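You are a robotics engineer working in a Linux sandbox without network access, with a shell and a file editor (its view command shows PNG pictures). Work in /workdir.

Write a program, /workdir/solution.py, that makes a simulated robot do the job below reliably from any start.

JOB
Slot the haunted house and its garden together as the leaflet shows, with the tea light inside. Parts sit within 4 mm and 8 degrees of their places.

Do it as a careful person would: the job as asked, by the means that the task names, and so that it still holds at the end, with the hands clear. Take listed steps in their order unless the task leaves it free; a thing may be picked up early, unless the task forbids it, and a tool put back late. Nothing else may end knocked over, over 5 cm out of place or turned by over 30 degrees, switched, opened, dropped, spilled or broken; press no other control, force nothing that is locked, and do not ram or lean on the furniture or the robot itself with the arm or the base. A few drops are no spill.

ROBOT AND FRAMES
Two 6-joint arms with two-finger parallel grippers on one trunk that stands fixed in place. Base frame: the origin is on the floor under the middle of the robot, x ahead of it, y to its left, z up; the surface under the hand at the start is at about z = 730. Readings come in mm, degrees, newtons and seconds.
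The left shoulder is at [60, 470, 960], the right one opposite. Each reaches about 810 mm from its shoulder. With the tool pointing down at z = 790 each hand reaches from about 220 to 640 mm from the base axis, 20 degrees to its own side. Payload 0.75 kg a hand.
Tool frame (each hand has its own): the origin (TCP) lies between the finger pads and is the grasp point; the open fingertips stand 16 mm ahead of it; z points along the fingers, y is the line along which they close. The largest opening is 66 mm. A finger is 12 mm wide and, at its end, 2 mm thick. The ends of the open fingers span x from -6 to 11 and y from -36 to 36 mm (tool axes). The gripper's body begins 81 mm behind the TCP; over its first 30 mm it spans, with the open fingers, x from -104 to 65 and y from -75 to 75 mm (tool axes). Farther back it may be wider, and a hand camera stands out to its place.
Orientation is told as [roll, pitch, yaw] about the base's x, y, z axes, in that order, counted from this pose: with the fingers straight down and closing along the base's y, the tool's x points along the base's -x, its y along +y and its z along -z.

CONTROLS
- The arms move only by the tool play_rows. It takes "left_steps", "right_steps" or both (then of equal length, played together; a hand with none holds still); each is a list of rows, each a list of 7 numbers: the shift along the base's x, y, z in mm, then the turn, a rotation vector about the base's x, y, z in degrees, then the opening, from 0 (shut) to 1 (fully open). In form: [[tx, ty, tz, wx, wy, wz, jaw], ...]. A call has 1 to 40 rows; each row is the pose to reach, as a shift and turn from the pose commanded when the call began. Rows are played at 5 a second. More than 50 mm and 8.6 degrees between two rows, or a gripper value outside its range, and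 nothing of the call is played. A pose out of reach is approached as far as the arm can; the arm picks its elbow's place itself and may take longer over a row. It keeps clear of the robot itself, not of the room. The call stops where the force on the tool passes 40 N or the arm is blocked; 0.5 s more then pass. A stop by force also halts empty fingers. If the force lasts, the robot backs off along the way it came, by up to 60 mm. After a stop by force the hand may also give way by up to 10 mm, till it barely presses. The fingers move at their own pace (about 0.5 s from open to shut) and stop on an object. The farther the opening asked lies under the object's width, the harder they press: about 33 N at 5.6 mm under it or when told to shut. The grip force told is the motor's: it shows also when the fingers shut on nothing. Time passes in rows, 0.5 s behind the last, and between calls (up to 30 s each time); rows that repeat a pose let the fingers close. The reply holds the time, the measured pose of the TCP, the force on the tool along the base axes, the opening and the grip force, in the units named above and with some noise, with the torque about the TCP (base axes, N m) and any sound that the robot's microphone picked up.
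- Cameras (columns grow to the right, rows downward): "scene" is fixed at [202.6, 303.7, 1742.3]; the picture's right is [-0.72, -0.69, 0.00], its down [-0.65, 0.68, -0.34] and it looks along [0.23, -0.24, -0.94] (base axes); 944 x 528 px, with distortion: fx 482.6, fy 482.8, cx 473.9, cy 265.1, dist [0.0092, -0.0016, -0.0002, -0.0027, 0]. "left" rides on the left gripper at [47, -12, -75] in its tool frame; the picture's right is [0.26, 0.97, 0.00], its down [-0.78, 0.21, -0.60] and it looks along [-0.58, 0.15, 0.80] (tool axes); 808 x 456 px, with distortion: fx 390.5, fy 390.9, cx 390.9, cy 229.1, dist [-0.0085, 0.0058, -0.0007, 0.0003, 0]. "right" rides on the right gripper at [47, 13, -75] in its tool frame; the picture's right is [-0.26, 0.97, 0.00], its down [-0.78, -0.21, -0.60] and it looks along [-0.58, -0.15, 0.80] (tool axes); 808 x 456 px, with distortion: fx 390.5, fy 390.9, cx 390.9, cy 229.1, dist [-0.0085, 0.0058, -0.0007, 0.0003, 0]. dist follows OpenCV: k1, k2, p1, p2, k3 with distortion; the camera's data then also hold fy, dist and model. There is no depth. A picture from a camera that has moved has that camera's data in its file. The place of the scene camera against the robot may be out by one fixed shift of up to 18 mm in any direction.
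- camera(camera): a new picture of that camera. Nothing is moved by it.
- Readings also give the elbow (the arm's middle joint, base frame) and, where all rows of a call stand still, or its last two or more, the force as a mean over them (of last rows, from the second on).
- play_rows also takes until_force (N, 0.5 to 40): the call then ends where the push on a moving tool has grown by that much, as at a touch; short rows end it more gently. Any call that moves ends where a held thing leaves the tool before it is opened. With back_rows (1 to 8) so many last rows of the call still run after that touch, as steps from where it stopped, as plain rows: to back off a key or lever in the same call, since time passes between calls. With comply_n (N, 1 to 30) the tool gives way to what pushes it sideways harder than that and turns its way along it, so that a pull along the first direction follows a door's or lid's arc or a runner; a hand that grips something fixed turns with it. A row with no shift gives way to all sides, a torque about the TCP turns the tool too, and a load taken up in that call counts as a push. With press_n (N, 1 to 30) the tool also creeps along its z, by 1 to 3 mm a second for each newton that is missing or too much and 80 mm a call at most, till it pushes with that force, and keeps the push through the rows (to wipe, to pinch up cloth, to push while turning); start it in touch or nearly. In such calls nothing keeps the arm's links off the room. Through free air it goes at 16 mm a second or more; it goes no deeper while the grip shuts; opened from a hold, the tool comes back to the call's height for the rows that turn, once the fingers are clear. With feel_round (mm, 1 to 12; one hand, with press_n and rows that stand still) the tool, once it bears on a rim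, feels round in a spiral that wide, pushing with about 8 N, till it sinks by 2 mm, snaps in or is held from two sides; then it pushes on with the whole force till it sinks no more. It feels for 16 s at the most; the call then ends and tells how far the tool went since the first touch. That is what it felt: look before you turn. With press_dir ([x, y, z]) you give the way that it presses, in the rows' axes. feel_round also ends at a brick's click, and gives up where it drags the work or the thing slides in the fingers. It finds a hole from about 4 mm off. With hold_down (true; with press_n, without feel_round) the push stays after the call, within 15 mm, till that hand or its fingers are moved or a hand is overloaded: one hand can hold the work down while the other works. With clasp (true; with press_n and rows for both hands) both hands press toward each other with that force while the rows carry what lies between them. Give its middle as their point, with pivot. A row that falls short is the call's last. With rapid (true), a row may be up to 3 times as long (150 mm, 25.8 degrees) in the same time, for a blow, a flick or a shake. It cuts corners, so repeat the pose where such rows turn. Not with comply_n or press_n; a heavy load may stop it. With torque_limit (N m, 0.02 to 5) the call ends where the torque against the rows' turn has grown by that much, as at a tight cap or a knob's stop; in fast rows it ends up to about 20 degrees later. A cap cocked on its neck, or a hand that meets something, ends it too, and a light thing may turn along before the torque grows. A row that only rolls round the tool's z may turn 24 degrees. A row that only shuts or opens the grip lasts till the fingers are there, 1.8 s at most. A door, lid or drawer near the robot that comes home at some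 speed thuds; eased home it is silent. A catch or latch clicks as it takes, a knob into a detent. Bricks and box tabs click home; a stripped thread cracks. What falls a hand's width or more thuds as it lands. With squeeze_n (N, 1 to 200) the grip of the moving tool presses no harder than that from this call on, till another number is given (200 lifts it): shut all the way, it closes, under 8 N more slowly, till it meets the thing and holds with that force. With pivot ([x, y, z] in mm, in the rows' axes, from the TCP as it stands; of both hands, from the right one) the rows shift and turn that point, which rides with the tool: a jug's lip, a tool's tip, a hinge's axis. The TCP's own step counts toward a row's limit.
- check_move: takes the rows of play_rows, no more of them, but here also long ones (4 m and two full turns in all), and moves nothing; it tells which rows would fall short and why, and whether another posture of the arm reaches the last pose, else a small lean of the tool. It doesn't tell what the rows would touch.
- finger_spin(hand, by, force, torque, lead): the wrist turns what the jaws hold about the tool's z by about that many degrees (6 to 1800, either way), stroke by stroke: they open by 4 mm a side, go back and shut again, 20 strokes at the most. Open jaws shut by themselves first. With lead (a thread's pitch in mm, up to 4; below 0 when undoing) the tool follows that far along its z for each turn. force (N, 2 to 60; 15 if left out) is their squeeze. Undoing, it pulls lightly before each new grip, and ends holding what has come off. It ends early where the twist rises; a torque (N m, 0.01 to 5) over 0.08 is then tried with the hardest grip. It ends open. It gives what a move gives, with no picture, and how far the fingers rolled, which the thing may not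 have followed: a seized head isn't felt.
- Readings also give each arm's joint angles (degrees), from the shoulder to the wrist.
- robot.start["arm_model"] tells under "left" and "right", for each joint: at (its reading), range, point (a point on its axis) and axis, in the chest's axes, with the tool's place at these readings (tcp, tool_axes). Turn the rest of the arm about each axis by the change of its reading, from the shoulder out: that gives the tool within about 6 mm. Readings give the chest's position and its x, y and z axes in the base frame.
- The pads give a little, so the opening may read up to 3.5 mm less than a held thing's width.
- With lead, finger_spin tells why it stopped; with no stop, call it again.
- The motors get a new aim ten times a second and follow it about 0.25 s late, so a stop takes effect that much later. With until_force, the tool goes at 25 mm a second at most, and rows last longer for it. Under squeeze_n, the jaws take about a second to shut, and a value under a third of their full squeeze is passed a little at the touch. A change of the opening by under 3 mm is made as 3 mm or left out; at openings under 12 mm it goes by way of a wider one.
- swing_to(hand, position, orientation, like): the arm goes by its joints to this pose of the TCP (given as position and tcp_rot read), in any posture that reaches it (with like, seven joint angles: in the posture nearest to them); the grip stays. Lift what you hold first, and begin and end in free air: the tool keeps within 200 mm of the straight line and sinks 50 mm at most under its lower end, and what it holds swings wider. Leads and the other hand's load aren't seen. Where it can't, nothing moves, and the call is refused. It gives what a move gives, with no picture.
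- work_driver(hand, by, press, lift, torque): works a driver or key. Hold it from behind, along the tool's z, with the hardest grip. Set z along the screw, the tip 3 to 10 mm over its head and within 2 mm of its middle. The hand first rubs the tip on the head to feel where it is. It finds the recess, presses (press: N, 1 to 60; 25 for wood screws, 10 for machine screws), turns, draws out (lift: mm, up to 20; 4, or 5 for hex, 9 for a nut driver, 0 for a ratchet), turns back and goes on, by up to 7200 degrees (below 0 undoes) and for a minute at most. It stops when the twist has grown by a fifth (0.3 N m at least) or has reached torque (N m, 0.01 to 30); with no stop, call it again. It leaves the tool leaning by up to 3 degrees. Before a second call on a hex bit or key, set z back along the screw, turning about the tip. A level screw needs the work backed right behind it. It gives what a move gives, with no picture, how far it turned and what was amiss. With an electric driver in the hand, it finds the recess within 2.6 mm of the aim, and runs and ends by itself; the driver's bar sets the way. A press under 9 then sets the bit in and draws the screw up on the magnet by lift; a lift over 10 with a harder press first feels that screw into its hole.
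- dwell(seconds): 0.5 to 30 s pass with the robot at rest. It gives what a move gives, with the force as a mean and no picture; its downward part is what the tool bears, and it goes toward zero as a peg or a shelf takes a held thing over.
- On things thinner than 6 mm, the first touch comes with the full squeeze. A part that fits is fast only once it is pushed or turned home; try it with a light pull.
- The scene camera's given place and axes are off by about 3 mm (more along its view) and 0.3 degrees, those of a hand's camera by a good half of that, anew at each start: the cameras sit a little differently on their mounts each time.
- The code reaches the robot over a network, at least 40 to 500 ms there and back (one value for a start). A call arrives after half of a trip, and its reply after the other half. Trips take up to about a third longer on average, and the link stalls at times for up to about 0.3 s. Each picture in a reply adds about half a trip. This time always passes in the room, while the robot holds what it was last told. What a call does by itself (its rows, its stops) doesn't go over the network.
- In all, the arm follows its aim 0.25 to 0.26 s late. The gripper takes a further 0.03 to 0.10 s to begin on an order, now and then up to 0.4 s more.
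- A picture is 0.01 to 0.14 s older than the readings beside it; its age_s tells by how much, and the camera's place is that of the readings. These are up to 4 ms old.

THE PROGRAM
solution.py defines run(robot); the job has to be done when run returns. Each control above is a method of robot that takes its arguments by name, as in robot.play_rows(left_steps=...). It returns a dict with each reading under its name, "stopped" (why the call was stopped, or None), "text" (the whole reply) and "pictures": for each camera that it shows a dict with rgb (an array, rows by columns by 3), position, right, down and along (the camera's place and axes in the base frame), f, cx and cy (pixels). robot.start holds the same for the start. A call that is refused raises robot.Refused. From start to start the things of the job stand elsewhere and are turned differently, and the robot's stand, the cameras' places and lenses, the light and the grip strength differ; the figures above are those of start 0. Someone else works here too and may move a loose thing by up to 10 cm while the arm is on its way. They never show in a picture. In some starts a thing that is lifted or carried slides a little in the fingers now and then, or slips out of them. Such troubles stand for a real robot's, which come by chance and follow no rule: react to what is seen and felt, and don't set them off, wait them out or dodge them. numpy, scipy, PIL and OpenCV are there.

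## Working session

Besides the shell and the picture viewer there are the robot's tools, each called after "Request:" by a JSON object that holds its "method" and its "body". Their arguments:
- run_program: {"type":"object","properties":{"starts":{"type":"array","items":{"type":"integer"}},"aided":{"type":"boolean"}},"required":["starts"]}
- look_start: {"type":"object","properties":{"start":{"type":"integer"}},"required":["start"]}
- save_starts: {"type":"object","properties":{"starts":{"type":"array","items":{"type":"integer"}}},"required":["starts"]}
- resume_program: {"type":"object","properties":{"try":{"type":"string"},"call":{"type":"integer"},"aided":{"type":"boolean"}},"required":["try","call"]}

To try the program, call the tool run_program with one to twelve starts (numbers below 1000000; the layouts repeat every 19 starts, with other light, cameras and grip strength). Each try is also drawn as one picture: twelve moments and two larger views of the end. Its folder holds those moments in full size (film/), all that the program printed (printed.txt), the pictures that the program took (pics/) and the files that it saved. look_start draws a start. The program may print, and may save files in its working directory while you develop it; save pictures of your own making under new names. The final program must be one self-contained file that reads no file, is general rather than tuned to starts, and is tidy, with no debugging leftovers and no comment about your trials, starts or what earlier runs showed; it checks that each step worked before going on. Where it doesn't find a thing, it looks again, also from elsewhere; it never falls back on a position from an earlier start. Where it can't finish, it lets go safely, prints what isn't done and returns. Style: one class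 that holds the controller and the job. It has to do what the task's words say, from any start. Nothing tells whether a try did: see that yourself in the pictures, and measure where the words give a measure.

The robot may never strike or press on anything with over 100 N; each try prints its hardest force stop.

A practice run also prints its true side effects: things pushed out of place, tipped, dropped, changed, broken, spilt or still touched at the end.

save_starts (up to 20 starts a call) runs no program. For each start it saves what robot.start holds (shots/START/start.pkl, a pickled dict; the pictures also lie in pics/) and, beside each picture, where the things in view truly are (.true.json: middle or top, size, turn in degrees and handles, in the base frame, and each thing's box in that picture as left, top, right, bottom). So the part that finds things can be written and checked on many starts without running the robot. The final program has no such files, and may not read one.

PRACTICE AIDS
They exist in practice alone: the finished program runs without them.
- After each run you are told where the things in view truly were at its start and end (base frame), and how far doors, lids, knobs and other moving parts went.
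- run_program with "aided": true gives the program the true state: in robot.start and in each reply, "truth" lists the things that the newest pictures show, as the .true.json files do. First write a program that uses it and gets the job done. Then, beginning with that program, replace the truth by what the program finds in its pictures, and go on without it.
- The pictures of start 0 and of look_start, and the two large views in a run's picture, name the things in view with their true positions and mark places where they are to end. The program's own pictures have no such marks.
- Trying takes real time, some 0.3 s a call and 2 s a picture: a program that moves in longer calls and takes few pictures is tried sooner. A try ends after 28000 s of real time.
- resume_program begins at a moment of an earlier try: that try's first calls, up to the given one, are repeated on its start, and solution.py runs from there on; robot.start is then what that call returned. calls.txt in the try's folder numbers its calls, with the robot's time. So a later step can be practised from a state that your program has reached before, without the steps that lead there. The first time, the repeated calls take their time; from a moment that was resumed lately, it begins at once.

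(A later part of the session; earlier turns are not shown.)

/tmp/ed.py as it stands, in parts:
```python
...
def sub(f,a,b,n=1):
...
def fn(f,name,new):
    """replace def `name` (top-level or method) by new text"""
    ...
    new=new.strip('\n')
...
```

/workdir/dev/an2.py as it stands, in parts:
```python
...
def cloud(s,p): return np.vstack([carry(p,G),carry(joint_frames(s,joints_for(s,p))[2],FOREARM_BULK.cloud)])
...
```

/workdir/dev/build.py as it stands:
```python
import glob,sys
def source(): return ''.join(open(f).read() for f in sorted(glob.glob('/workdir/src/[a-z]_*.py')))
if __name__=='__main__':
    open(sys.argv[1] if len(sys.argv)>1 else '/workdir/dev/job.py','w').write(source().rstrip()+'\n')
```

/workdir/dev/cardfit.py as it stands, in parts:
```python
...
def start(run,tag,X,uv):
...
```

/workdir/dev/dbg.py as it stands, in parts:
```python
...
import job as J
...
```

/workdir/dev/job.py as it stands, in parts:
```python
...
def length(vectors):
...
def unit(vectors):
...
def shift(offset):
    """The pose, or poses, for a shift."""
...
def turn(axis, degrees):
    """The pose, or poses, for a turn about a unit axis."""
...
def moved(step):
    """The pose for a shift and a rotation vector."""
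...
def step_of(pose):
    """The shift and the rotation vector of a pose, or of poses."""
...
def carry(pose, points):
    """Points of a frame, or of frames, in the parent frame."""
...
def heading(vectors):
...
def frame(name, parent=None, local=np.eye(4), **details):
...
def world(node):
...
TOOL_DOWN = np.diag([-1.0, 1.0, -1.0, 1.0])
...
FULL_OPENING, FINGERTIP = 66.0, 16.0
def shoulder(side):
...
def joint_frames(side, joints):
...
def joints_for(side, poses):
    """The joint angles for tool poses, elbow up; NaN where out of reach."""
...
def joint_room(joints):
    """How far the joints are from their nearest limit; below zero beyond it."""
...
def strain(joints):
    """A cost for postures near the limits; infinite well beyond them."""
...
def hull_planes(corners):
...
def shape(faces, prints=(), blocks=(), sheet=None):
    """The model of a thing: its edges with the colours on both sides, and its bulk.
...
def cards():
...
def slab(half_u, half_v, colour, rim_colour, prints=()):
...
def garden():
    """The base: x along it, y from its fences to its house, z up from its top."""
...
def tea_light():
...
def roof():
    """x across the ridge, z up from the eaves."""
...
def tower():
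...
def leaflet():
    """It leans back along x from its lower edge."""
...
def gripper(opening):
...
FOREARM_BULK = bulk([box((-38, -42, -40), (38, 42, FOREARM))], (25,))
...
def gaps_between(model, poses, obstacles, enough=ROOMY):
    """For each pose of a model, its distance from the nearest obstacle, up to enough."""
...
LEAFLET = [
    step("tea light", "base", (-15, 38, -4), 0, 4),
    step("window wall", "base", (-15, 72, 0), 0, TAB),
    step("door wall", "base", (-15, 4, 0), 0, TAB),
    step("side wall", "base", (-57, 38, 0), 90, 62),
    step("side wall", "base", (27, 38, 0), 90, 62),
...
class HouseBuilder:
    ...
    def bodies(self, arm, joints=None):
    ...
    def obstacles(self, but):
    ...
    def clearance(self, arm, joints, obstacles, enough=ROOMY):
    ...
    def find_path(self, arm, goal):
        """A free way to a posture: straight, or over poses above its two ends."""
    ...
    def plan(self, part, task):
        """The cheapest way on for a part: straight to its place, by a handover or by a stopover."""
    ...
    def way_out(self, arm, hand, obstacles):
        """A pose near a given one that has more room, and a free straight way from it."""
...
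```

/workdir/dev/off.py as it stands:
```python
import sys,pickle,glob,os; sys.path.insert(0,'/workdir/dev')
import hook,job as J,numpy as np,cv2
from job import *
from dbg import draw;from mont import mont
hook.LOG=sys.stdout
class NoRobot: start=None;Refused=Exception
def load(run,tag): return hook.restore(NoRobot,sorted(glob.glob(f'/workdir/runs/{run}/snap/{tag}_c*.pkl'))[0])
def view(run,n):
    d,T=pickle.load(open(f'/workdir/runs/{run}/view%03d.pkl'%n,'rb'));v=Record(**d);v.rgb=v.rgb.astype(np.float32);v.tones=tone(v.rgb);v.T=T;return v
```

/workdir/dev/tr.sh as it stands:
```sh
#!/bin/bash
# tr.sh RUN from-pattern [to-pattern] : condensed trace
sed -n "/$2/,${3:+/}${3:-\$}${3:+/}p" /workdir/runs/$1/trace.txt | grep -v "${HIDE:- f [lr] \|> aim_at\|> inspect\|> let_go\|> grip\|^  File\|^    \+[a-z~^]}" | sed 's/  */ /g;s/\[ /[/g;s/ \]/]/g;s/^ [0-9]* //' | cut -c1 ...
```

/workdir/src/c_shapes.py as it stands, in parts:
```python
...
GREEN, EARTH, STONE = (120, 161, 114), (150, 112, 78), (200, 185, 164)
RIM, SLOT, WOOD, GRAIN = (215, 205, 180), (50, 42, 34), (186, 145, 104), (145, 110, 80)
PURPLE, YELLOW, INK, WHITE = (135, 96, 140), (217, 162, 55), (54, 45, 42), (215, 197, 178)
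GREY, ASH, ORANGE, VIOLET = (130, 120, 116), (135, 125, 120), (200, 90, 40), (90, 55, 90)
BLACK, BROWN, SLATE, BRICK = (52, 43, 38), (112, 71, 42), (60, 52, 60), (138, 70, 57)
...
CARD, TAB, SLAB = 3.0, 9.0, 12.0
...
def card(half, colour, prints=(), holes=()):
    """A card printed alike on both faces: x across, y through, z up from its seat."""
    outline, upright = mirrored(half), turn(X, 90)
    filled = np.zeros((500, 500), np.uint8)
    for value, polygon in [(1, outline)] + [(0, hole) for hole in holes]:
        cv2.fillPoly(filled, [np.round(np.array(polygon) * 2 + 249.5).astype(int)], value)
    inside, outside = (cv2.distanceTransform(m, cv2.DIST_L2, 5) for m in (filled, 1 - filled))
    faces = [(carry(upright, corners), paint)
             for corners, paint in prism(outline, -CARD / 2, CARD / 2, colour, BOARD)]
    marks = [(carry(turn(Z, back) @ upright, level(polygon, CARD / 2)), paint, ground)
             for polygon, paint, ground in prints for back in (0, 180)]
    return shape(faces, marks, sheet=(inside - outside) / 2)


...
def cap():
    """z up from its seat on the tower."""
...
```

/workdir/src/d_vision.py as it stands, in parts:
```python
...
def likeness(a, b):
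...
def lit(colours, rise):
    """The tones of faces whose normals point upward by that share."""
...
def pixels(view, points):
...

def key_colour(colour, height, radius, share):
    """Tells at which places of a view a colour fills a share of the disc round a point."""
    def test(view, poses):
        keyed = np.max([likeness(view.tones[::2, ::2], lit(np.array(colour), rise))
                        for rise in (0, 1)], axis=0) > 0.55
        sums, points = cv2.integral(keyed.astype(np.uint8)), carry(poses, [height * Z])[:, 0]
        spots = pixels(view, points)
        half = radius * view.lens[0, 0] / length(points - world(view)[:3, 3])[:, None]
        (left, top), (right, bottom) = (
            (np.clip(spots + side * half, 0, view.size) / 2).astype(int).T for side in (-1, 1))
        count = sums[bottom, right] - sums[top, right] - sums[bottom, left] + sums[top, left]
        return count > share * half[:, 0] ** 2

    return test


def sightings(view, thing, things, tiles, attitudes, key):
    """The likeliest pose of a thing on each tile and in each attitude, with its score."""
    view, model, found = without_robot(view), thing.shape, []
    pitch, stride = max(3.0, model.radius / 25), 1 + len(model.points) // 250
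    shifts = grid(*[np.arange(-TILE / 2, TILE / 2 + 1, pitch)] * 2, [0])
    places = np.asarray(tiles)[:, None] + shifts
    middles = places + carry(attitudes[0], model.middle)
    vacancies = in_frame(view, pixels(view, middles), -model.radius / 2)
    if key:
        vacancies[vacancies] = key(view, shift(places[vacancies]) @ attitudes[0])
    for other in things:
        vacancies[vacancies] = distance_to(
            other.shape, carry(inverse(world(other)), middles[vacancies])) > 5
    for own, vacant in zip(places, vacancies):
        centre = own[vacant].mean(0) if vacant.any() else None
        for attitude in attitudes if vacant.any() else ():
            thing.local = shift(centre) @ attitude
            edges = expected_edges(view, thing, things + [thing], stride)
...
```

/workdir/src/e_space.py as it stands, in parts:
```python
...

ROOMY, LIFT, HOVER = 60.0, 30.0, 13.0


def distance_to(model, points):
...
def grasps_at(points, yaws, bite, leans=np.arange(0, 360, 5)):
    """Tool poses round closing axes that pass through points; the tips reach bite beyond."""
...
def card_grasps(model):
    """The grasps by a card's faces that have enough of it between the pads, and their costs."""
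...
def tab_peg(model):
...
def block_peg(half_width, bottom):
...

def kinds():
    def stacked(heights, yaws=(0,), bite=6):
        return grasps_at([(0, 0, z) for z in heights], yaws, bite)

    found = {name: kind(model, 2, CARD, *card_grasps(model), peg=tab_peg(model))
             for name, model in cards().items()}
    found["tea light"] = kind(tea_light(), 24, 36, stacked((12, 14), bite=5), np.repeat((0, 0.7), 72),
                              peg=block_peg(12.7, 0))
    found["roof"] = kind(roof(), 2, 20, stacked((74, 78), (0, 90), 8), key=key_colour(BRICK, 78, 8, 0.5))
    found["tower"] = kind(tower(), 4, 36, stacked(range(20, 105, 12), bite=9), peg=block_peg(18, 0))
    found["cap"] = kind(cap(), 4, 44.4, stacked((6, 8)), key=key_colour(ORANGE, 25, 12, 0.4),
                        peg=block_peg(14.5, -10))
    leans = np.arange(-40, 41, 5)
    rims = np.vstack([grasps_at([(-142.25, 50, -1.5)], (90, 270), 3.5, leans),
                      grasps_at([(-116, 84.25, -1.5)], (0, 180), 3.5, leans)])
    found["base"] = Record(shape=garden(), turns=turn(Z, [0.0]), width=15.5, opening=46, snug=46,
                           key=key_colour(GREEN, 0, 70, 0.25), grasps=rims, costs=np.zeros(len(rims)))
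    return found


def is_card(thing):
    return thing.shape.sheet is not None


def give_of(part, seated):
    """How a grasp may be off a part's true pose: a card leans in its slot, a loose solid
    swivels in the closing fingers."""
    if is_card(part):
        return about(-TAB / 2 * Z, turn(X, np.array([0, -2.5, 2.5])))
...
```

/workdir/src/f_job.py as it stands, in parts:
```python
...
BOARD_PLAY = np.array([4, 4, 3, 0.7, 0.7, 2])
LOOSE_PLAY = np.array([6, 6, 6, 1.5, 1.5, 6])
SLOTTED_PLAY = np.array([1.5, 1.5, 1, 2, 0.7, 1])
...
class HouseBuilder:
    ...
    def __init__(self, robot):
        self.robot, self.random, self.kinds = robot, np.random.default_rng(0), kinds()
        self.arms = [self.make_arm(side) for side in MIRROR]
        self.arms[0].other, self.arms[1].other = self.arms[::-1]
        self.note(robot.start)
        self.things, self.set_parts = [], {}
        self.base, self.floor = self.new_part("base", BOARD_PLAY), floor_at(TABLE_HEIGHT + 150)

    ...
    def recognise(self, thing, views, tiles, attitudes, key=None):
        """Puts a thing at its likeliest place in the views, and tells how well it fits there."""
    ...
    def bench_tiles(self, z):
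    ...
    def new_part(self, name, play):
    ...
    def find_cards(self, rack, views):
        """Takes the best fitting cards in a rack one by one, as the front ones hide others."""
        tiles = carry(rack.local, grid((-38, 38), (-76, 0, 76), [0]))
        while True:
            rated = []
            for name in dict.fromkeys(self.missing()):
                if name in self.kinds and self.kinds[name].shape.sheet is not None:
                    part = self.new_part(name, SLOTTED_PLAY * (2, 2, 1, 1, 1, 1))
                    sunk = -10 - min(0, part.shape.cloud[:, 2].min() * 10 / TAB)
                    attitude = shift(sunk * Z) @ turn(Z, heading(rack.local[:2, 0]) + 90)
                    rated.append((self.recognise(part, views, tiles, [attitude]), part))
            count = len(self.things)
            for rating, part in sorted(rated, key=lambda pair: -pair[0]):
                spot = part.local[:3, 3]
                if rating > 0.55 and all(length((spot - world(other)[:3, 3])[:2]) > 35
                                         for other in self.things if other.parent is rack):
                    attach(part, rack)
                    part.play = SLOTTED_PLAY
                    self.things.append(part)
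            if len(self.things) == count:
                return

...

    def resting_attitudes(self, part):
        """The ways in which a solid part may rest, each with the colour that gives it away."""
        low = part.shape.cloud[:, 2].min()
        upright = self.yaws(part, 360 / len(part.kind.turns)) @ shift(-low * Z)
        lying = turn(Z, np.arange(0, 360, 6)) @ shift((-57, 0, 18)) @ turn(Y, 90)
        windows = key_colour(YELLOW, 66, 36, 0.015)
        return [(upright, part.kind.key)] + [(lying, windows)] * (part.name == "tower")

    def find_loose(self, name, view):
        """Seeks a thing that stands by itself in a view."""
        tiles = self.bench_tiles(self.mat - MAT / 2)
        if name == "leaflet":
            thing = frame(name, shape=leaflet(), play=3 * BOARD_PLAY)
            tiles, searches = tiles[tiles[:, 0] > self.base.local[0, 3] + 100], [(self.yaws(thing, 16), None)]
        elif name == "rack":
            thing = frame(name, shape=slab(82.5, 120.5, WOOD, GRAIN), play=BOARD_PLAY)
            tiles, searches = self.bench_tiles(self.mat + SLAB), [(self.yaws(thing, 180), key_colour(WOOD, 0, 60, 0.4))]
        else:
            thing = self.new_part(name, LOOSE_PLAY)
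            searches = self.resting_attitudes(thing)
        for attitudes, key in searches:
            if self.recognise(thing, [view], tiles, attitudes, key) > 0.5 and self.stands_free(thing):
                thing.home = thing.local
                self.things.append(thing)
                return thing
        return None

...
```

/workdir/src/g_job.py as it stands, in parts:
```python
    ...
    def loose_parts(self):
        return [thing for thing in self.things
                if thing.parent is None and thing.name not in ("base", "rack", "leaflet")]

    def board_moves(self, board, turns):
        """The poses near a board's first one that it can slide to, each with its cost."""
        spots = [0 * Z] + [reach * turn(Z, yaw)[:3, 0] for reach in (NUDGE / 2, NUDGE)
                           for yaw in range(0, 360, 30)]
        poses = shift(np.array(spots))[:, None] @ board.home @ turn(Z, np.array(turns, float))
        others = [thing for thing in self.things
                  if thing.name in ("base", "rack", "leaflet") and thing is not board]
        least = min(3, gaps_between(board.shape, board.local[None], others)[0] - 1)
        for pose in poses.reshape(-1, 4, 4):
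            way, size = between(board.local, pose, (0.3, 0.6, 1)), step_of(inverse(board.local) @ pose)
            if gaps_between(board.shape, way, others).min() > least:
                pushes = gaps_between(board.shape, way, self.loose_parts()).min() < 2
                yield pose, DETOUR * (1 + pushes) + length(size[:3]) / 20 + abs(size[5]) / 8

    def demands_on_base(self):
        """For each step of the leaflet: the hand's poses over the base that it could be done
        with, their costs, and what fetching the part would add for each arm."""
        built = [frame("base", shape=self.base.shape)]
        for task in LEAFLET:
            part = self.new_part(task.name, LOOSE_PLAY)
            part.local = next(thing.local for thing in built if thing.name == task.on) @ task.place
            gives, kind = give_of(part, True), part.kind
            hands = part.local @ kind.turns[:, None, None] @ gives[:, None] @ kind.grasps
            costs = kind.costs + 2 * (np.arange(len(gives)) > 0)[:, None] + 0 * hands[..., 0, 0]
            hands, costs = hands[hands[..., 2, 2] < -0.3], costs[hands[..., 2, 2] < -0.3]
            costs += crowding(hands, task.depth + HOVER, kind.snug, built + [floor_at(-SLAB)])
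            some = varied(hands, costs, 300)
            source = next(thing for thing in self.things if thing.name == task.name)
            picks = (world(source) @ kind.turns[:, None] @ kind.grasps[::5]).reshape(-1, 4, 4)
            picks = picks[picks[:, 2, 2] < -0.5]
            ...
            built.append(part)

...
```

```bash
cd /workdir && cat > /tmp/a.py <<'E'
import sys; sys.path.insert(0,'/workdir/dev')
from off import *
np.set_printoptions(precision=1,suppress=True,linewidth=200)
for run in ('019_start1','019_start4','019_start7'):
    b=load(run,'end'); holder=[a for a in b.arms if a.held][0]; arm=holder.other
    print(run,step_of(world(b.base)),'hand',world(holder.hand)[:3,3],world(holder.hand)[:3,2])
    thing=holder.held
    focus=carry(world(thing), thing.shape.middle * 0.4)
    for near,far in((130,260),(200,400),(300,500)):
        tries, spread = 4000, b.random.uniform
        outward = heading(focus - shoulder(arm.side))
        hands = (turn(Z, outward + spread(-80, 80, tries)) @ turn(Y, -spread(-20, 88, tries))
                 @ TOOL_DOWN @ turn(Z, spread(-180, 180, tries)))
        sights = (hands @ arm.mount)[:, :3, :3] @ unit((0, -0.15, 1))
        hands[:, :3, 3] = focus - sights * spread(near, far, (tries, 1)) - hands[:, :3, :3] @ arm.mount[:3, 3]
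        joints = joints_for(arm.side, hands);c=strain(joints);joints=joints[np.isfinite(c)]
        g1=b.clearance(arm, joints, b.obstacles(arm.held), 26)>25; g2=b.clearance(arm, joints, b.bodies(arm.other))>45
        print(near,far,len(joints),g1.sum(),g2.sum(),(g1&g2).sum(), 'dist',length(focus-shoulder(arm.side)))
E
python3 /tmp/a.py
```

```text
019_start1 [430.   39.1 751.9  -0.   -0.1 -90.6] hand [485.9  12.1 888.7] [ 0.3 -0.  -0.9]
130 260 2152 1129 257 44 dist 643.6941249958073
200 400 1978 1496 930 510 dist 643.6941249958073
300 500 1809 1442 1475 1109 dist 643.6941249958073
019_start4 [408.7 -24.2 751.7  -0.2   0.2 -75.6] hand [407.9 -10.  876.7] [ 0.1 -0.3 -1. ]
130 260 2992 1098 483 33 dist 598.9880290323173
200 400 2673 1893 1166 494 dist 598.9880290323173
300 500 2206 1694 1662 1151 dist 598.9880290323173
019_start7 [480.3  -8.7 748.1   0.    0.   91.6] hand [442.4 -26.3 785.4] [ 0.1  0.1 -1. ]
130 260 2288 1198 181 12 dist 655.6213540113905
200 400 2193 1399 1011 410 dist 655.6213540113905
300 500 1974 1361 1650 1050 dist 655.6213540113905
```

```bash
cd /workdir && cat > /tmp/a.py <<'E'
import sys; sys.path.insert(0,'/workdir/dev')
from off import *
np.set_printoptions(precision=1,suppress=True,linewidth=200)
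b=load('019_start3','end'); arm=b.arms[1]
part=[t for t in b.things if t.name=='tower'][0]
print(step_of(world(part)),b.mat)
p=b.plan(part,LEAFLET[7]); hold=p.twist@p.grasp
print(step_of(world(part)@hold))
obstacles = b.obstacles(None)
so=b.way_out(arm, world(part) @ hold, obstacles)
print(step_of(so),arm.width)
for pose in (world(part)@hold,so):
  j=joints_for('right',pose);print(j,joint_room(j))
  for o in obstacles+b.bodies(arm.other):
    g=[gaps_between(m,q[None],[o])[0] for m,q in ((gripper(round(arm.width)),pose),(FOREARM_BULK,joint_frames('right',j)[2]))]
    if min(g)<40: print(' ',o.name,np.round(g,1))
print(arm.joints, b.clearance(arm,arm.joints[None],obstacles))
print(b.find_path(arm,j) is not None)
E
python3 /tmp/a.py
```

```text
[ 361.9 -445.4  726.8    0.5    0.2   54.5] 738.0017965306248
     0 c272  PLAN tower right handover 9.1 tcp [ 7.  0. 47.] lean 50
[ 358.1 -451.4  773.4 -129.4  -66.3  -60. ]
[ 358.1 -451.4  785.4 -129.4  -66.3  -60. ] 52.0
[-26.9  27.5 144.   91.1  49.4  11.7] 20.982088846437847
  floor [ 0.3 60. ]
  cap [36.8 60. ]
  tower [ 7. 60.]
[-26.9  24.5 144.6  88.9  49.4  15. ] 20.44564091121009
  floor [12.3 60. ]
  cap [37.5 60. ]
  tower [ 6.9 60. ]
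[  -6.6    4.6  121.4    3.    59.  -106.8] [28.4]
False
```

```bash
cd /workdir && for r in 019_start3 019_start4 019_start1; do echo == $r; grep "T base" runs/$r/trace.txt; HIDE="> aim_at\|> inspect\|> let_go\|> grip" dev/tr.sh $r "> drag" "> set_part" | head -24; done
```

```text
== 019_start3
   220 c76  T base [488.2  45.2 750.    0.    0.  -89.8]
c97 > drag base
c98 > park right
c99 f r 18 miss [1.7 0.1 0.8] [-0.03 -0.03 -0.11 -0.15 -0.35 -0.38] q [26 -11 106 0 85 25] F [3.9, 1.3, 0.9] w 66.1
c100 f l 10 miss [0.3 -0.6 3.8] [0.03 -0.41 0.16 -0. -0.37 -0.02] q [43 43 41 11 75 133] F [6.4, -6.2, 0.4] w 66.1
c101 M20 ok [41] 1286/0.96 | base 1238/0.96 [-0.6 0.5 0.7 -0.1 -0.1 -0.]
c105 f l 47 miss [0.7 -1.6 3.3] [0.05 -0.26 -0.16 0.18 0.05 0.09] q [34 42 77 -11 48 -139] F [4.7, -2.6, -1.2] w 46.1
c106 M21 ok [42] 499/0.96 | base 482/0.96 [0.2 0.3 0. 0.1 -0.1 -0.1]
c107 f l 11 miss [-1.9 -0.1 -0.4] [0.03 -0.09 0.21 0.41 0.12 -0.19] q [34 47 78 -11 44 -139] F [-2.5, 1.6, 2.2] w 46.1
c109 f l 19 miss [1.5 -0.2 -0.1] [-0.08 0.13 -0.19 -0.09 -0.16 2.25] q [34 40 91 -14 37 -133] F [6.7, -5.2, -2.7] w 15.3
c110 M22 ok [43] 154/0.96 | base 150/0.96 [0.9 3.6 0.1 -0. -0. 1.4]
c111 f l 6 miss [2. 0.8 -0.1] [-0.34 0.12 -0.24 0.59 -0.08 2.91] q [34 40 92 -12 36 -137] F [5.3, -3.9, -3.8] w 15.7
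c112 M23 ok [44] 150/0.96 | base 145/0.96 [0.7 5.5 -0.2 0. 0. 1.8]
c113 f l 7 miss [2.2 1.6 -0.1] [-0.37 0.04 -0.03 0.27 -0.32 4.03] q [33 40 93 -11 35 -140] F [6.8, -2.1, -2.3] w 16.0
c114 M24 ok [45] 143/0.93 | base 141/0.97 [0.6 6.1 -0.1 0. -0. 2.]
c115 f l 2 miss [-1.6 -0.5 0.] [0.21 -0.09 0.16 -0.24 0.11 1.42] q [33 40 93 -11 35 -139] F [1.0, -0.6, -2.5] w 16.0
c117 f l 15 miss [-1.1 1.5 -2.1] [0.01 0.22 -0.02 -0.22 0.39 0.25] q [34 35 92 -10 41 -141] F [2.0, -1.0, -3.1] w 45.9
c119 f l 11 miss [-1.4 1.1 -2.3] [0.04 -0. 0.34 -0.09 0.14 0.1] q [40 25 73 -5 61 -147] F [0.8, -0.1, -2.7] w 65.9
c120 M25 ok [46] 1205/0.96 | base 1158/0.96 [-1.2 -0.9 0. -0.1 0.1 0.1]
c120 > set_part window wall
== 019_start4
   232 c89  T base [441.6  -4.  751.6   0.    0.  -88.2]
c110 > drag base
c111 f r 11 miss [0.5 0.6 1.6] [-0.01 0. -0.34 0.03 0.34 -0.12] q [72 20 97 -26 56 50] F [0.7, -0.1, -3.1] w 65.9
c112 M20 ok [49] 1026/0.95 | base 985/0.95 [-1. 0.5 0.7 0.2 -0.1 -0.2]
c115 f l 28 miss [0.8 2.5 -1.3] [-0.3 0.09 0.08 0.16 0.02 -0.11] q [42 41 81 -14 48 -128] F [1.6, -0.7, 1.7] w 46.3
c116 M21 ok [50] 408/0.96 | base 393/0.96 [-0.5 0.3 0.4 -0.2 -0.1 0.]
c117 f l 11 miss [-2. 1. -1.9] [-0.02 -0.01 0.4 0.3 -0.14 -0.77] q [42 45 81 -14 44 -127] F [-0.3, 0.4, 2.1] w 46.3
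c119 f l 29 miss [4.2 4.7 -0.1] [-0.66 -0.07 0.2 -0.31 -0.19 -0.31] q [49 41 90 -20 44 -103] F [5.0, -3.3, -4.4] w 15.3
c120 M22 ok [51] 125/0.95 | base 125/0.95 [-1.6 -0.4 0.1 -0. 0.1 0.]
c121 f l 7 miss [6. 9.3 -0.] [-1.18 -0.14 0.28 -0.1 0.27 -0.29] q [49 41 89 -19 45 -103] F [-4.4, 8.7, 4.3] w 15.3
c122 M23 ok [52] 123/0.95 | base 123/0.95 [-0.1 0.5 -0.1 -0. -0. -0.2]
c123 f l 8 miss [8. 10.4 0.] [-1.42 -0.03 0.06 -0.1 0.43 -0.12] q [50 42 89 -19 45 -103] F [-3.0, 8.7, 4.0] w 15.3
c124 M24 ok [53] 123/0.95 | base 123/0.95 [0.1 1.7 -0.1 -0. 0. 0.]
c125 f l 2 miss [-1.4 -0.5 0.] [0.18 -0.15 0.33 -0.16 -0.27 0.34] q [50 42 88 -19 46 -103] F [1.4, -2.0, -1.0] w 15.3
c127 f l 12 miss [-0.7 -0.1 0.1] [-0. -0.11 0.15 0.21 -0.13 0.26] q [50 38 88 -18 49 -104] F [0.0, -1.9, -3.6] w 46.3
c128 f r 7 miss [-0.3 0.4 0.] [0.11 -0.11 0.2 -0.14 -0.31 0.27] q [66 18 90 -8 65 39] F [-0.2, -0.1, -3.2] w 65.9
c129 M25 ok [54] 1192/0.95 | base 1147/0.95 [0.3 -0.3 -0.1 0.2 0. 0.]
c129 > set_part window wall
== 019_start1
   158 c56  T base [429.9  39.6 751.8  -0.   -0.  -90.5]
```

```bash
cd /workdir && (python3 dev/planoff.py 0 1 2 3 4 5 6 7 8 9 | grep -v PLAN > /tmp/p1.txt &  python3 dev/planoff.py 10 11 12 13 14 15 16 17 18 | grep -v PLAN > /tmp/p2.txt; wait; cat /tmp/p1.txt /tmp/p2.txt)
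```

```text
Still running in the background as job /tmp/bash_jobs.1000/fa625deeed44 (pid 4671).
```

```bash
cat /tmp/p1.txt /tmp/p2.txt
```

```text
0 tea:r9 [[-36 -21 -12] t12] win:l1 doo:l1 sid:l2 sid:l2 roo:l0 bat:r3 tow:r1 cap:r1 bla:rH17 bro:r10 gra:r7 gra:r7 pum:r5 gho:r1 fen:l2 fen:lH13 t43
1 tea:l4 [[0 0 0] t13] win:l1 doo:l1 sid:l2 sid:l5 roo:l0 bat:r2 tow:rH9 cap:rS10 bla:r1 bro:r2 gra:r1 gra:r0 pum:rH16 gho:r12 fen:l0 fen:l1 t60
2 tea:r8 [[-36 -21  12] t14] win:l9 {11 [-18  10   0]} doo:l5 sid:lH20 sid:lH15 roo:lS11 bat:r2 tow:r3 cap:r4 bla:r2 bro:r3 gra:r1 gra:r0 pum:r6 gho:r4 fen:l1 fen:lH11 t58
3 tea:l6 [[-36  21   0] t13] win:l1 doo:l1 sid:l2 sid:l4 roo:l0 bat:r4 tow:rH9 cap:rS10 bla:r3 bro:r3 gra:r1 gra:r0 pum:rH15 gho:rH12 fen:l0 fen:l1 t61
4 tea:l7 [[-36 -21  12] t13] win:l1 doo:l1 sid:l3 sid:lH14 roo:l1 bat:r1 tow:r3 cap:r4 bla:r1 bro:r2 gra:r1 gra:r0 pum:r6 gho:r4 fen:l0 fen:l3 t46
5 tea:r6 [[-42   0   0] t14] win:l3 doo:l2 sid:l4 sid:lH14 roo:l2 bat:r1 tow:r5 cap:r6 bla:r1 bro:r2 gra:r1 gra:r0 pum:r6 gho:r4 fen:l0 fen:l4 t51
6 tea:r4 [[-42   0  12] t14] win:l3 doo:l3 sid:lH14 sid:lH14 roo:lS10 bat:r0 tow:r1 cap:r2 bla:r1 bro:r2 gra:r1 gra:r0 pum:r5 gho:r3 fen:l1 fen:lH11 t58
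7 tea:r4 [[-42   0   0] t16] win:l1 doo:l1 sid:lH14 sid:l3 roo:l1 bat:r0 tow:r0 cap:r1 bla:r7 bro:r5 gra:rH13 gra:rH13 pum:r7 gho:r1 fen:lH12 fen:l2 t63
8 tea:r5 [[-36  21   0] t20] win:l3 doo:l1 sid:l5 sid:l3 roo:l0 bat:r1 tow:r3 cap:r4 bla:r3 bro:r2 gra:r3 gra:r2 pum:rH23 gho:rH16 fen:l1 fen:l0 t55
9 tea:r4 [[-36  21   0] t17] win:l4 doo:l2 sid:lH15 sid:l4 roo:l1 bat:r1 tow:r1 {12 [-36  21   0]} cap:r4 bla:r1 bro:r2 gra:r3 gra:r1 pum:rH28 gho:rH17 fen:l2 fen:l0 t60
10 tea:l8 [[-36  21   0] t10] win:l7 doo:l7 sid:l3 sid:l9 roo:l0 bat:r7 tow:rH9 cap:rS10 bla:r9 bro:r6 gra:r2 gra:r1 pum:rH14 gho:rH13 fen:l0 fen:l1 t53
11 tea:r7 [[-36 -21   0] t12] {21 [21 36 15]} win:lH13 {18 [-42   0   0]} doo:l11 sid:lH17 sid:lH15 roo:lS9 bat:r1 tow:r3 cap:r4 bla:r7 {9 [-42   0   0]} bro:r3 gra:r1 gra:r0 pum:r6 gho:r4 fen:l2 fen:lH11 t68
12 tea:l6 [[-36  21   0] t13] win:l2 doo:l2 sid:l2 sid:l4 roo:l0 bat:r3 tow:rH9 {inf [-42   0   0]} cap:rS19 bla:r1 bro:r2 gra:r1 gra:r0 pum:rH15 gho:rH12 fen:l0 fen:l1 t69
13 tea:r5 [[-42   0  12] t14] win:l5 doo:l5 sid:lH15 sid:lH14 roo:r2 bat:r1 tow:r1 cap:r2 bla:r1 bro:r2 gra:r1 gra:r0 pum:r5 gho:r3 fen:l1 fen:lH11 t54
14 tea:l6 [[-36  21   0] t12] win:l2 doo:l2 sid:l2 sid:l4 roo:l0 bat:r4 tow:rH9 cap:rS10 bla:r3 bro:r3 gra:r1 gra:r0 pum:rH15 gho:rH12 fen:l0 fen:l1 t64
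15 tea:l12 [[-42   0   0] t14] win:l2 doo:l1 sid:l2 sid:l5 roo:l0 bat:r3 tow:rH10 cap:rS10 bla:r3 bro:r2 gra:r1 gra:r0 pum:rH15 gho:rH12 fen:l0 fen:l1 t62
16 tea:l8 [[-42   0   0] t17] win:l2 doo:l1 sid:l2 sid:l5 roo:l0 bat:r3 tow:rH9 {inf [-42   0   0]} cap:rS17 bla:r2 bro:r2 gra:r1 gra:r0 pum:rH15 gho:rH12 fen:l0 fen:l1 t87
17 tea:r5 [[-42   0  12] t16] win:l5 doo:l5 sid:lH15 sid:lH14 roo:r4 bat:r1 tow:r1 {16 [-42   0   0]} cap:r5 bla:r0 bro:r2 gra:r1 gra:r0 pum:r5 gho:r3 fen:l1 fen:lH11 t67
18 tea:r5 [[-42   0  12] t16] win:l5 doo:l5 sid:lH14 sid:lH14 roo:lS11 bat:r0 tow:r1 cap:r3 bla:r1 bro:r2 gra:r1 gra:r0 pum:r5 gho:r3 fen:l1 fen:lH11 t68
```

```bash
cd /workdir && python3 -c "
import pickle
s=pickle.load(open('shots/3/start.pkl','rb'));print([k for k in s])"; cat dev/ed.py; grep -h "ODD\|REFUSED" runs/01[789]_*/trace.txt | sed 's/  */ /g' | cut -c1-260 | head -20
```

```text
['stopped', 'text', 'clock', 'left_position', 'left_tcp_rot', 'left_force', 'left_ft_torque', 'left_grip_width', 'left_grasp_force', 'left_joint angles', 'left_elbow', 'right_position', 'right_tcp_rot', 'right_force', 'right_ft_torque', 'right_grip_width', 'right_grasp_force', 'right_joint angles', 'right_elbow', 'chest position', 'chest axes', 'pictures', 'arm_model']
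import re,sys
def sub(f,a,b,n=1):
    p='/workdir/src/'+f;s=open(p).read();assert s.count(a)>=1,(f,a[:70]);assert n==0 or s.count(a)==n,(f,s.count(a),a[:70]);open(p,'w').write(s.replace(a,b))
def fn(f,name,new):
    """replace def `name` (top-level or method) by new text"""
    p='/workdir/src/'+f;s=open(p).read();m=re.search(r'^( *)def '+name+r'\(',s,re.M);assert m,(f,name)
    ind=len(m.group(1));e=re.search(r'\n\n+(?= {0,%d}\S)'%ind,s[m.end():]);end=m.end()+e.start() if e else len(s.rstrip())
    new=new.strip('\n')
    rest=s[end:] if new else s[end:].lstrip('\n')
    open(p,'w').write(s[:m.start()]+new+rest)
 282 c62 ODD play_rows {'right hand out of reach, approached as far as the arm can': "row 15 (row 15: the arm would meet the robot's body; short by 5.0 mm and 0.0 degrees)"}
 99 c35 REFUSED play_rows row 2 steps farther than a row can; nothing moved
 31 c10 REFUSED play_rows row 2 steps farther than a row can; nothing moved
 154 c53 REFUSED play_rows row 2 steps farther than a row can; nothing moved
```

```bash
cd /workdir/dev && cat > /tmp/e.py <<'E'
import sys; sys.path.insert(0,'/workdir/dev')
from ed import *
# ---- keys as records, generic rests
fn('d_vision.py','key_colour','''
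def key_colour(colour, height, radius, share):
    """A colour that fills a share of the disc round a point on a thing's z axis."""
    return Record(colour=np.array(colour), point=height * Z, radius=radius, share=share)


def shows_key(view, poses, key):
    keyed = np.max([likeness(view.tones[::2, ::2], lit(key.colour, rise)) for rise in (0, 1)], 0)
    sums, points = cv2.integral(np.uint8(keyed > 0.55)), carry(poses, [key.point])[:, 0]
    spots = pixels(view, points)
    half = key.radius * view.lens[0, 0] / length(points - world(view)[:3, 3])[:, None]
    (left, top), (right, bottom) = (
        (np.clip(spots + side * half, 0, view.size) / 2).astype(int).T for side in (-1, 1))
    count = sums[bottom, right] - sums[top, right] - sums[bottom, left] + sums[top, left]
    return count > key.share * half[:, 0] ** 2
''')
sub('d_vision.py','vacancies[vacancies] = key(view, shift(places[vacancies]) @ attitudes[0])','vacancies[vacancies] = shows_key(view, shift(places[vacancies]) @ attitudes[0], key)')
fn('e_space.py','kind','''
def rests_of(model, pivot):
    """The unlike poses in which a thing can rest on a level top, the likeliest first, with a
    pivot over the origin."""
    planes, centre = hull_planes(model.cloud.round(1)), model.cloud.mean(0)
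    heights = -planes @ (*centre, 1)
    feet = np.c_[centre + heights[:, None] * planes[:, :3], np.ones(len(planes))]
    steady = np.flatnonzero((feet @ planes.T).max(1) < 1e-3)
    rests = {}
    for k in sorted(steady, key=lambda k: heights[k] * (planes[k, 2] > -0.99 or heights[k] > 55)):
        pose = shift(-planes[k, 3] * Z)
        pose[:3, :3] = Rotation.align_vectors([-Z], [planes[k, :3]])[0].as_matrix()
        rests.setdefault((round(3 * planes[k, 2]), round(heights[k] / 8)),
                         shift(-carry(pose, pivot) * (1, 1, 0)) @ pose)
    return list(rests.values())


def kind(model, turns, width, grasps, costs=0, key=None, peg=None):
    """What parts of one kind share. It looks alike after each of so many turns about its z."""
    opening = min(FULL_OPENING, round(width + 16))
    free = gaps_between(gripper(opening), grasps, [frame("part", shape=model)], 8) > 5
    return Record(shape=model, turns=turn(Z, np.arange(turns) * 360 / turns), width=width, key=key,
                  opening=opening, snug=round(width + 5), peg=peg, grasps=grasps[free],
                  costs=(costs + np.zeros(len(grasps)))[free],
                  rests=rests_of(model, key.point if key else model.middle))
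''')
E
python3 /tmp/e.py && python3 build.py && cat > /tmp/a.py <<'E'
import sys; sys.path.insert(0,'/workdir/dev')
from off import *
np.set_printoptions(precision=1,suppress=True,linewidth=200)
for n,k in kinds().items():
    if hasattr(k,'rests'): print(n,[(np.round(r[2,:3],2).tolist(),round(r[2,3],1)) for r in k.rests])
E
python3 /tmp/a.py
```

```text
door wall [([0.0, 0.0, 1.0], np.float64(9.0)), ([0.0, 1.0, 0.0], np.float64(1.5)), ([0.87, 0.0, -0.5], np.float64(69.7)), ([0.75, 0.0, -0.67], np.float64(76.6)), ([1.0, 0.0, 0.0], np.float64(54.0))]
window wall [([0.0, 0.0, 1.0], np.float64(9.0)), ([0.0, 1.0, 0.0], np.float64(1.5)), ([0.87, 0.0, -0.5], np.float64(69.7)), ([0.75, 0.0, -0.67], np.float64(76.6)), ([1.0, 0.0, 0.0], np.float64(54.0))]
side wall [([0.0, 1.0, 0.0], np.float64(1.5)), ([-0.0, 0.0, -1.0], np.float64(63.0)), ([1.0, 0.0, 0.0], np.float64(47.0))]
bat [([0.0, 0.0, 1.0], np.float64(9.0)), ([0.0, 1.0, 0.0], np.float64(1.5)), ([-0.71, 0.0, 0.71], np.float64(9.2)), ([-0.0, 0.0, -1.0], np.float64(33.0)), ([-0.95, 0.0, -0.31], np.float64(32.2))]
black tree [([0.0, 1.0, 0.0], np.float64(1.5)), ([-0.96, 0.0, 0.29], np.float64(18.7)), ([-0.98, 0.0, -0.21], np.float64(50.1)), ([-0.42, 0.0, -0.91], np.float64(95.8)), ([0.0, 0.0, 1.0], np.float64(9.0))]
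brown tree [([0.0, 1.0, 0.0], np.float64(1.5)), ([0.96, 0.0, 0.29], np.float64(18.7)), ([0.98, 0.0, -0.21], np.float64(50.1)), ([0.42, 0.0, -0.91], np.float64(95.8))]
gravestone [([0.0, 0.0, 1.0], np.float64(9.0)), ([0.0, 1.0, 0.0], np.float64(1.5)), ([-1.0, 0.0, 0.0], np.float64(16.0)), ([-0.12, 0.0, -0.99], np.float64(42.7))]
pumpkin [([0.0, 0.0, 1.0], np.float64(9.0)), ([0.0, 1.0, 0.0], np.float64(1.5)), ([-0.68, 0.0, -0.73], np.float64(31.6)), ([-0.71, 0.0, 0.7], np.float64(10.3)), ([-0.99, 0.0, 0.14], np.float64(20.7)), ([-0.0, 0.0, -1.0], np.float64(41.0))]
ghost [([0.0, 0.0, 1.0], np.float64(9.0)), ([0.0, 1.0, 0.0], np.float64(1.5)), ([-1.0, 0.0, 0.09], np.float64(18.9)), ([-0.86, 0.0, -0.51], np.float64(36.4))]
fence [([0.0, 0.0, 1.0], np.float64(9.0)), ([0.0, 1.0, 0.0], np.float64(1.5)), ([-0.0, 0.0, -1.0], np.float64(33.0)), ([1.0, 0.0, 0.0], np.float64(43.0))]
tea light [([0.0, 0.0, 1.0], np.float64(0.0)), ([-0.73, -0.3, -0.62], np.float64(24.3)), ([-0.99, -0.13, 0.0], np.float64(18.0)), ([-0.0, 0.0, -1.0], np.float64(35.0))]
roof [([0.0, 0.0, 1.0], np.float64(0.0)), ([0.88, 0.0, -0.47], np.float64(48.7)), ([0.0, 1.0, 0.0], np.float64(47.8)), ([0.0, 0.47, -0.88], np.float64(79.2))]
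tower [([1.0, 0.0, 0.0], np.float64(18.0)), ([0.0, 0.0, 1.0], np.float64(0.0)), ([-0.0, 0.0, -1.0], np.float64(114.0))]
cap [([0.0, 0.0, 1.0], np.float64(10.0)), ([-0.92, 0.0, -0.4], np.float64(25.3)), ([-1.0, 0.0, 0.0], np.float64(22.2)), ([-0.79, 0.0, 0.61], np.float64(17.6))]
```

```bash
cd /workdir/dev && cat > /tmp/e.py <<'E'
import sys; sys.path.insert(0,'/workdir/dev')
from ed import *
fn('e_space.py','rests_of','''
def resting(model, tilt, pivot):
    """The pose in which a thing rests on a level top after a tilt, with a pivot over the origin."""
    pose = moved((0, 0, 0, *tilt))
    return shift(-np.r_[carry(pose, pivot)[:2], carry(pose, model.cloud)[:, 2].min()]) @ pose
''')
fn('e_space.py','kind','''
def kind(model, turns, width=0, grasps=np.empty((0, 4, 4)), costs=0, key=None, peg=None,
         tilts=(UPRIGHT,), play=LOOSE_PLAY):
    """What things of one kind share: they look alike after each of so many turns about their z,
    are so wide between the fingers, and may rest in those tilts."""
    opening = min(FULL_OPENING, round(width + 16))
    return Record(shape=model, turns=turn(Z, np.arange(turns) * 360 / turns), width=width,
                  opening=opening, snug=round(width + 5), grasps=grasps, key=key, peg=peg,
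                  costs=costs + np.zeros(len(grasps)), play=play,
                  rests=[resting(model, tilt, key.point if key else model.middle) for tilt in tilts])


def part_kind(*traits, **more):
    """A kind, without the grasps in which the gripper would touch the part itself."""
    found = kind(*traits, **more)
    part = frame("part", shape=found.shape)
    free = gaps_between(gripper(found.opening), found.grasps, [part], 8) > 5
    found.grasps, found.costs = found.grasps[free], found.costs[free]
    return found
''')
fn('e_space.py','kinds','''
def kinds():
    def stacked(heights, yaws=(0,), bite=6):
        return grasps_at([(0, 0, z) for z in heights], yaws, bite)

    leans = np.arange(-40, 41, 5)
    rims = np.vstack([grasps_at([(-142.25, 50, -1.5)], (90, 270), 3.5, leans),
                      grasps_at([(-116, 84.25, -1.5)], (0, 180), 3.5, leans)])
    return {
        **{name: part_kind(model, 2, CARD, *card_grasps(model), peg=tab_peg(model),
                           key=key_colour(model.colour, model.middle[2], model.radius / 2, 0.25),
                           tilts=[(90, 0, 0)])
           for name, model in cards().items()},
        "tea light": part_kind(tea_light(), 24, 36, stacked((12, 14), bite=5),
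                               np.repeat((0, 0.7), 72), peg=block_peg(12.7, 0),
                               tilts=[UPRIGHT, (0, 90, 0)]),
        "roof": part_kind(roof(), 2, 20, stacked((74, 78), (0, 90), 8),
                          key=key_colour(BRICK, 78, 8, 0.5),
                          tilts=[UPRIGHT, (90, 0, 0), (0, 118, 0)]),
        "tower": part_kind(tower(), 4, 36, stacked(range(20, 105, 12), bite=9),
                           peg=block_peg(18, 0), tilts=[UPRIGHT, (0, 90, 0)]),
        "cap": part_kind(cap(), 4, 44.4, stacked((6, 8)), key=key_colour(ORANGE, 25, 12, 0.4),
                         peg=block_peg(14.5, -10), tilts=[UPRIGHT, (0, 52, 0), (0, 113, 0)]),
        "base": kind(garden(), 1, 15.5, rims, key=key_colour(GREEN, 0, 70, 0.25), play=BOARD_PLAY),
        "rack": kind(slab(82.5, 120.5, WOOD, GRAIN), 2, key=key_colour(WOOD, 0, 60, 0.4),
                     play=BOARD_PLAY),
        "leaflet": kind(leaflet(), 1, play=BOARD_PLAY)}
''')
E
echo; grep -n "opening\|\.snug" ../src/[f-h]_job.py | grep -v "set_opening(arm, FULL\|arm.opening" | cut -c1-160
```

```text
../src/f_job.py:35:                      opening=FULL_OPENING, read_mount=mount, mount=mount, gain=np.ones(3),
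../src/f_job.py:118:    def set_opening(self, arm, opening):
../src/g_job.py:8:        rise, opening = (task.depth + HOVER, part.kind.snug) if task else (LIFT, part.kind.opening)
../src/g_job.py:17:            costs[:, k, near] += crowding(hands[near], max(rise, LIFT), opening, obstacles)
../src/g_job.py:49:            holder = [frame("gripper", None, grasps[k], shape=gripper(kind.opening))]
../src/g_job.py:50:            gaps = gaps_between(gripper(kind.opening), takes[hopeful], holder, 14)
../src/g_job.py:151:            costs += crowding(hands, task.depth + HOVER, kind.snug, built + [floor_at(-SLAB)])
../src/h_job.py:49:        self.set_opening(arm, part.kind.opening)
../src/h_job.py:58:        self.set_opening(arm, 0)
../src/h_job.py:59:        if not max(0.8, part.kind.width - 6) < arm.width < part.kind.opening - 4:
../src/h_job.py:60:            self.let_go(arm, part.kind.opening)
../src/h_job.py:67:    def let_go(self, arm, opening):
../src/h_job.py:71:        self.set_opening(arm, opening)
../src/h_job.py:117:        self.let_go(arm, handle.kind.opening)
../src/h_job.py:130:        self.let_go(giver, part.kind.opening)
../src/h_job.py:200:        openings = (part.kind.opening, (part.kind.opening + part.kind.snug) // 2)
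../src/h_job.py:201:        roomy = [opening for opening in openings
../src/h_job.py:202:                 if crowding(world(arm.hand)[None], LIFT, opening, self.obstacles(part))[0] < 1.5]
../src/h_job.py:203:        self.let_go(arm, max(roomy + [part.kind.snug]))
```

```bash
cd /workdir/dev && cat > /tmp/e.py <<'E'
import sys; sys.path.insert(0,'/workdir/dev')
from ed import *
fn('e_space.py','rests_of','''
def resting(model, tilt, key):
    """How a thing rests on a level top after a tilt, and the colour that gives it away there."""
    pose = moved((0, 0, 0, *tilt))
    pivot = carry(pose, key.point if key else model.middle)
    return shift(-np.r_[pivot[:2], carry(pose, model.cloud)[:, 2].min()]) @ pose, key
''')
fn('e_space.py','kind','''
def kind(model, turns, width=0, grasps=np.empty((0, 4, 4)), costs=0, peg=None, key=None, falls=()):
    """What things of one kind share: they look alike after each of so many turns about their z,
    are so wide between the fingers, and may lie tilted in those ways after a fall."""
    opening = min(FULL_OPENING, round(width + 16))
    return Record(shape=model, turns=turn(Z, np.arange(turns) * 360 / turns), width=width,
                  opening=opening, snug=round(width + 5), grasps=grasps, peg=peg,
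                  costs=costs + np.zeros(len(grasps)), rests=[resting(model, 0 * Z, key)],
                  falls=[resting(model, tilt, key) for tilt in falls])


def part_kind(*traits, **more):
    """A kind, without the grasps in which the gripper would touch the part itself."""
    found = kind(*traits, **more)
    part = frame("part", shape=found.shape)
    free = gaps_between(gripper(found.opening), found.grasps, [part], 8) > 5
    found.grasps, found.costs = found.grasps[free], found.costs[free]
    return found


def card_kind(model):
    key = key_colour(model.colour, model.middle[2], model.radius / 2, 0.2)
    found = part_kind(model, 2, CARD, *card_grasps(model), tab_peg(model), key, [90 * X])
    found.rests = []
    return found
''')
fn('e_space.py','kinds','''
def kinds():
    def stacked(heights, yaws=(0,), bite=6):
        return grasps_at([(0, 0, z) for z in heights], yaws, bite)

    leans = np.arange(-40, 41, 5)
    rims = np.vstack([grasps_at([(-142.25, 50, -1.5)], (90, 270), 3.5, leans),
                      grasps_at([(-116, 84.25, -1.5)], (0, 180), 3.5, leans)])
    found = {
        **{name: card_kind(model) for name, model in cards().items()},
        "tea light": part_kind(tea_light(), 24, 36, stacked((12, 14), bite=5),
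                               np.repeat((0, 0.7), 72), block_peg(12.7, 0), falls=[90 * Y]),
        "roof": part_kind(roof(), 2, 20, stacked((74, 78), (0, 90), 8),
                          key=key_colour(BRICK, 78, 8, 0.5), falls=[90 * X, 118 * Y]),
        "tower": part_kind(tower(), 4, 36, stacked(range(20, 105, 12), bite=9), 0, block_peg(18, 0)),
        "cap": part_kind(cap(), 4, 44.4, stacked((6, 8)), 0, block_peg(14.5, -10),
                         key_colour(ORANGE, 25, 12, 0.4), [52 * Y, 113 * Y]),
        "base": kind(garden(), 1, 15.5, rims, key=key_colour(GREEN, 0, 70, 0.25)),
        "rack": kind(slab(82.5, 120.5, WOOD, GRAIN), 2, key=key_colour(WOOD, 0, 60, 0.4)),
        "leaflet": kind(leaflet(), 1)}
    found["tower"].rests.append(resting(tower(), 90 * Y, key_colour(YELLOW, 66, 36, 0.015)))
    return found
''')
sub('c_shapes.py','''    return shape(faces, marks, sheet=(inside - outside) / 2)''','''    return Record(**vars(shape(faces, marks, sheet=(inside - outside) / 2)), colour=colour)''')
sub('e_space.py','''ROOMY, LIFT, HOVER = 60.0, 30.0, 13.0
''','''ROOMY, LIFT, HOVER = 60.0, 30.0, 13.0
BOARDS = ("base", "rack", "leaflet")
''')
F='f_job.py'
sub(F,'self.new_part("base", BOARD_PLAY), floor_at','self.new_thing("base"), floor_at')
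fn(F,'new_part','''
    def new_thing(self, name):
        kind, play = self.kinds[name], BOARD_PLAY if name in BOARDS else LOOSE_PLAY
        return frame(name, shape=kind.shape, kind=kind, play=play)
''')
sub(F,'''                if name in self.kinds and self.kinds[name].shape.sheet is not None:
                    part = self.new_part(name, SLOTTED_PLAY * (2, 2, 1, 1, 1, 1))
''','''                part = self.new_thing(name)
                if is_card(part):
                    part.play = SLOTTED_PLAY * (2, 2, 1, 1, 1, 1)
''')
sub('g_job.py','self.new_part(task.name, LOOSE_PLAY)','self.new_thing(task.name)')
sub('g_job.py','thing.name not in ("base", "rack", "leaflet")','thing.name not in BOARDS')
sub('g_job.py','''        others = [thing for thing in self.things
                  if thing.name in ("base", "rack", "leaflet") and thing is not board]''','''        others = [thing for thing in self.things if thing.name in BOARDS and thing is not board]''')
fn(F,'resting_attitudes','')
fn(F,'find_loose','''
    def spot(self, thing, view, rests, ground):
        """Whether a view shows a thing in one of some rests, on a top of that height."""
        tiles = self.bench_tiles(ground)
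        for pose, key in rests:
            span = 360 / len(thing.kind.turns) if pose[2, 2] > 0.99 else 360
            if thing.name == "leaflet":
                tiles, span = tiles[tiles[:, 0] > self.base.local[0, 3] + 100], 16
            if self.recognise(thing, [view], tiles, self.yaws(thing, span, pose), key) > 0.52:
                thing.home = thing.local
                return True
        return False
''')
fn(F,'yaws','''
    def yaws(self, thing, span, pose):
        """A pose turned about the upright, in steps fine enough for the thing to be recognised."""
        pose = shift(-pose[:3, 3] * (1, 1, 0)) @ pose if span < 20 else pose
        reach = length(carry(pose, thing.shape.cloud)[:, :2]).max()
        count = int(np.radians(span) * reach / (1.7 * max(3, thing.shape.radius / 25))) + 1
        return turn(Z, ((np.arange(count) + 0.5) / count - 0.5) * span) @ pose
''')
E
grep -n "yaws(" ../src/*.py
```

```text
../src/f_job.py:275:    def yaws(self, thing, span, around=0.0):
../src/f_job.py:324:            if self.recognise(self.base, [view], self.bench_tiles(top), self.yaws(self.base, 360), self.base.kind.key) > 0.55:
../src/f_job.py:332:        attitudes = self.yaws(self.base, 16, heading(pose[:2, 0]))
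../src/f_job.py:441:        attitudes = self.yaws(rack, 10, heading(rack.local[:2, 0]))
../src/f_job.py:451:        upright = self.yaws(part, 360 / len(part.kind.turns)) @ shift(-low * Z)
../src/f_job.py:461:            tiles, searches = tiles[tiles[:, 0] > self.base.local[0, 3] + 100], [(self.yaws(thing, 16), None)]
../src/f_job.py:464:            tiles, searches = self.bench_tiles(self.mat + SLAB), [(self.yaws(thing, 180), key_colour(WOOD, 0, 60, 0.4))]
```

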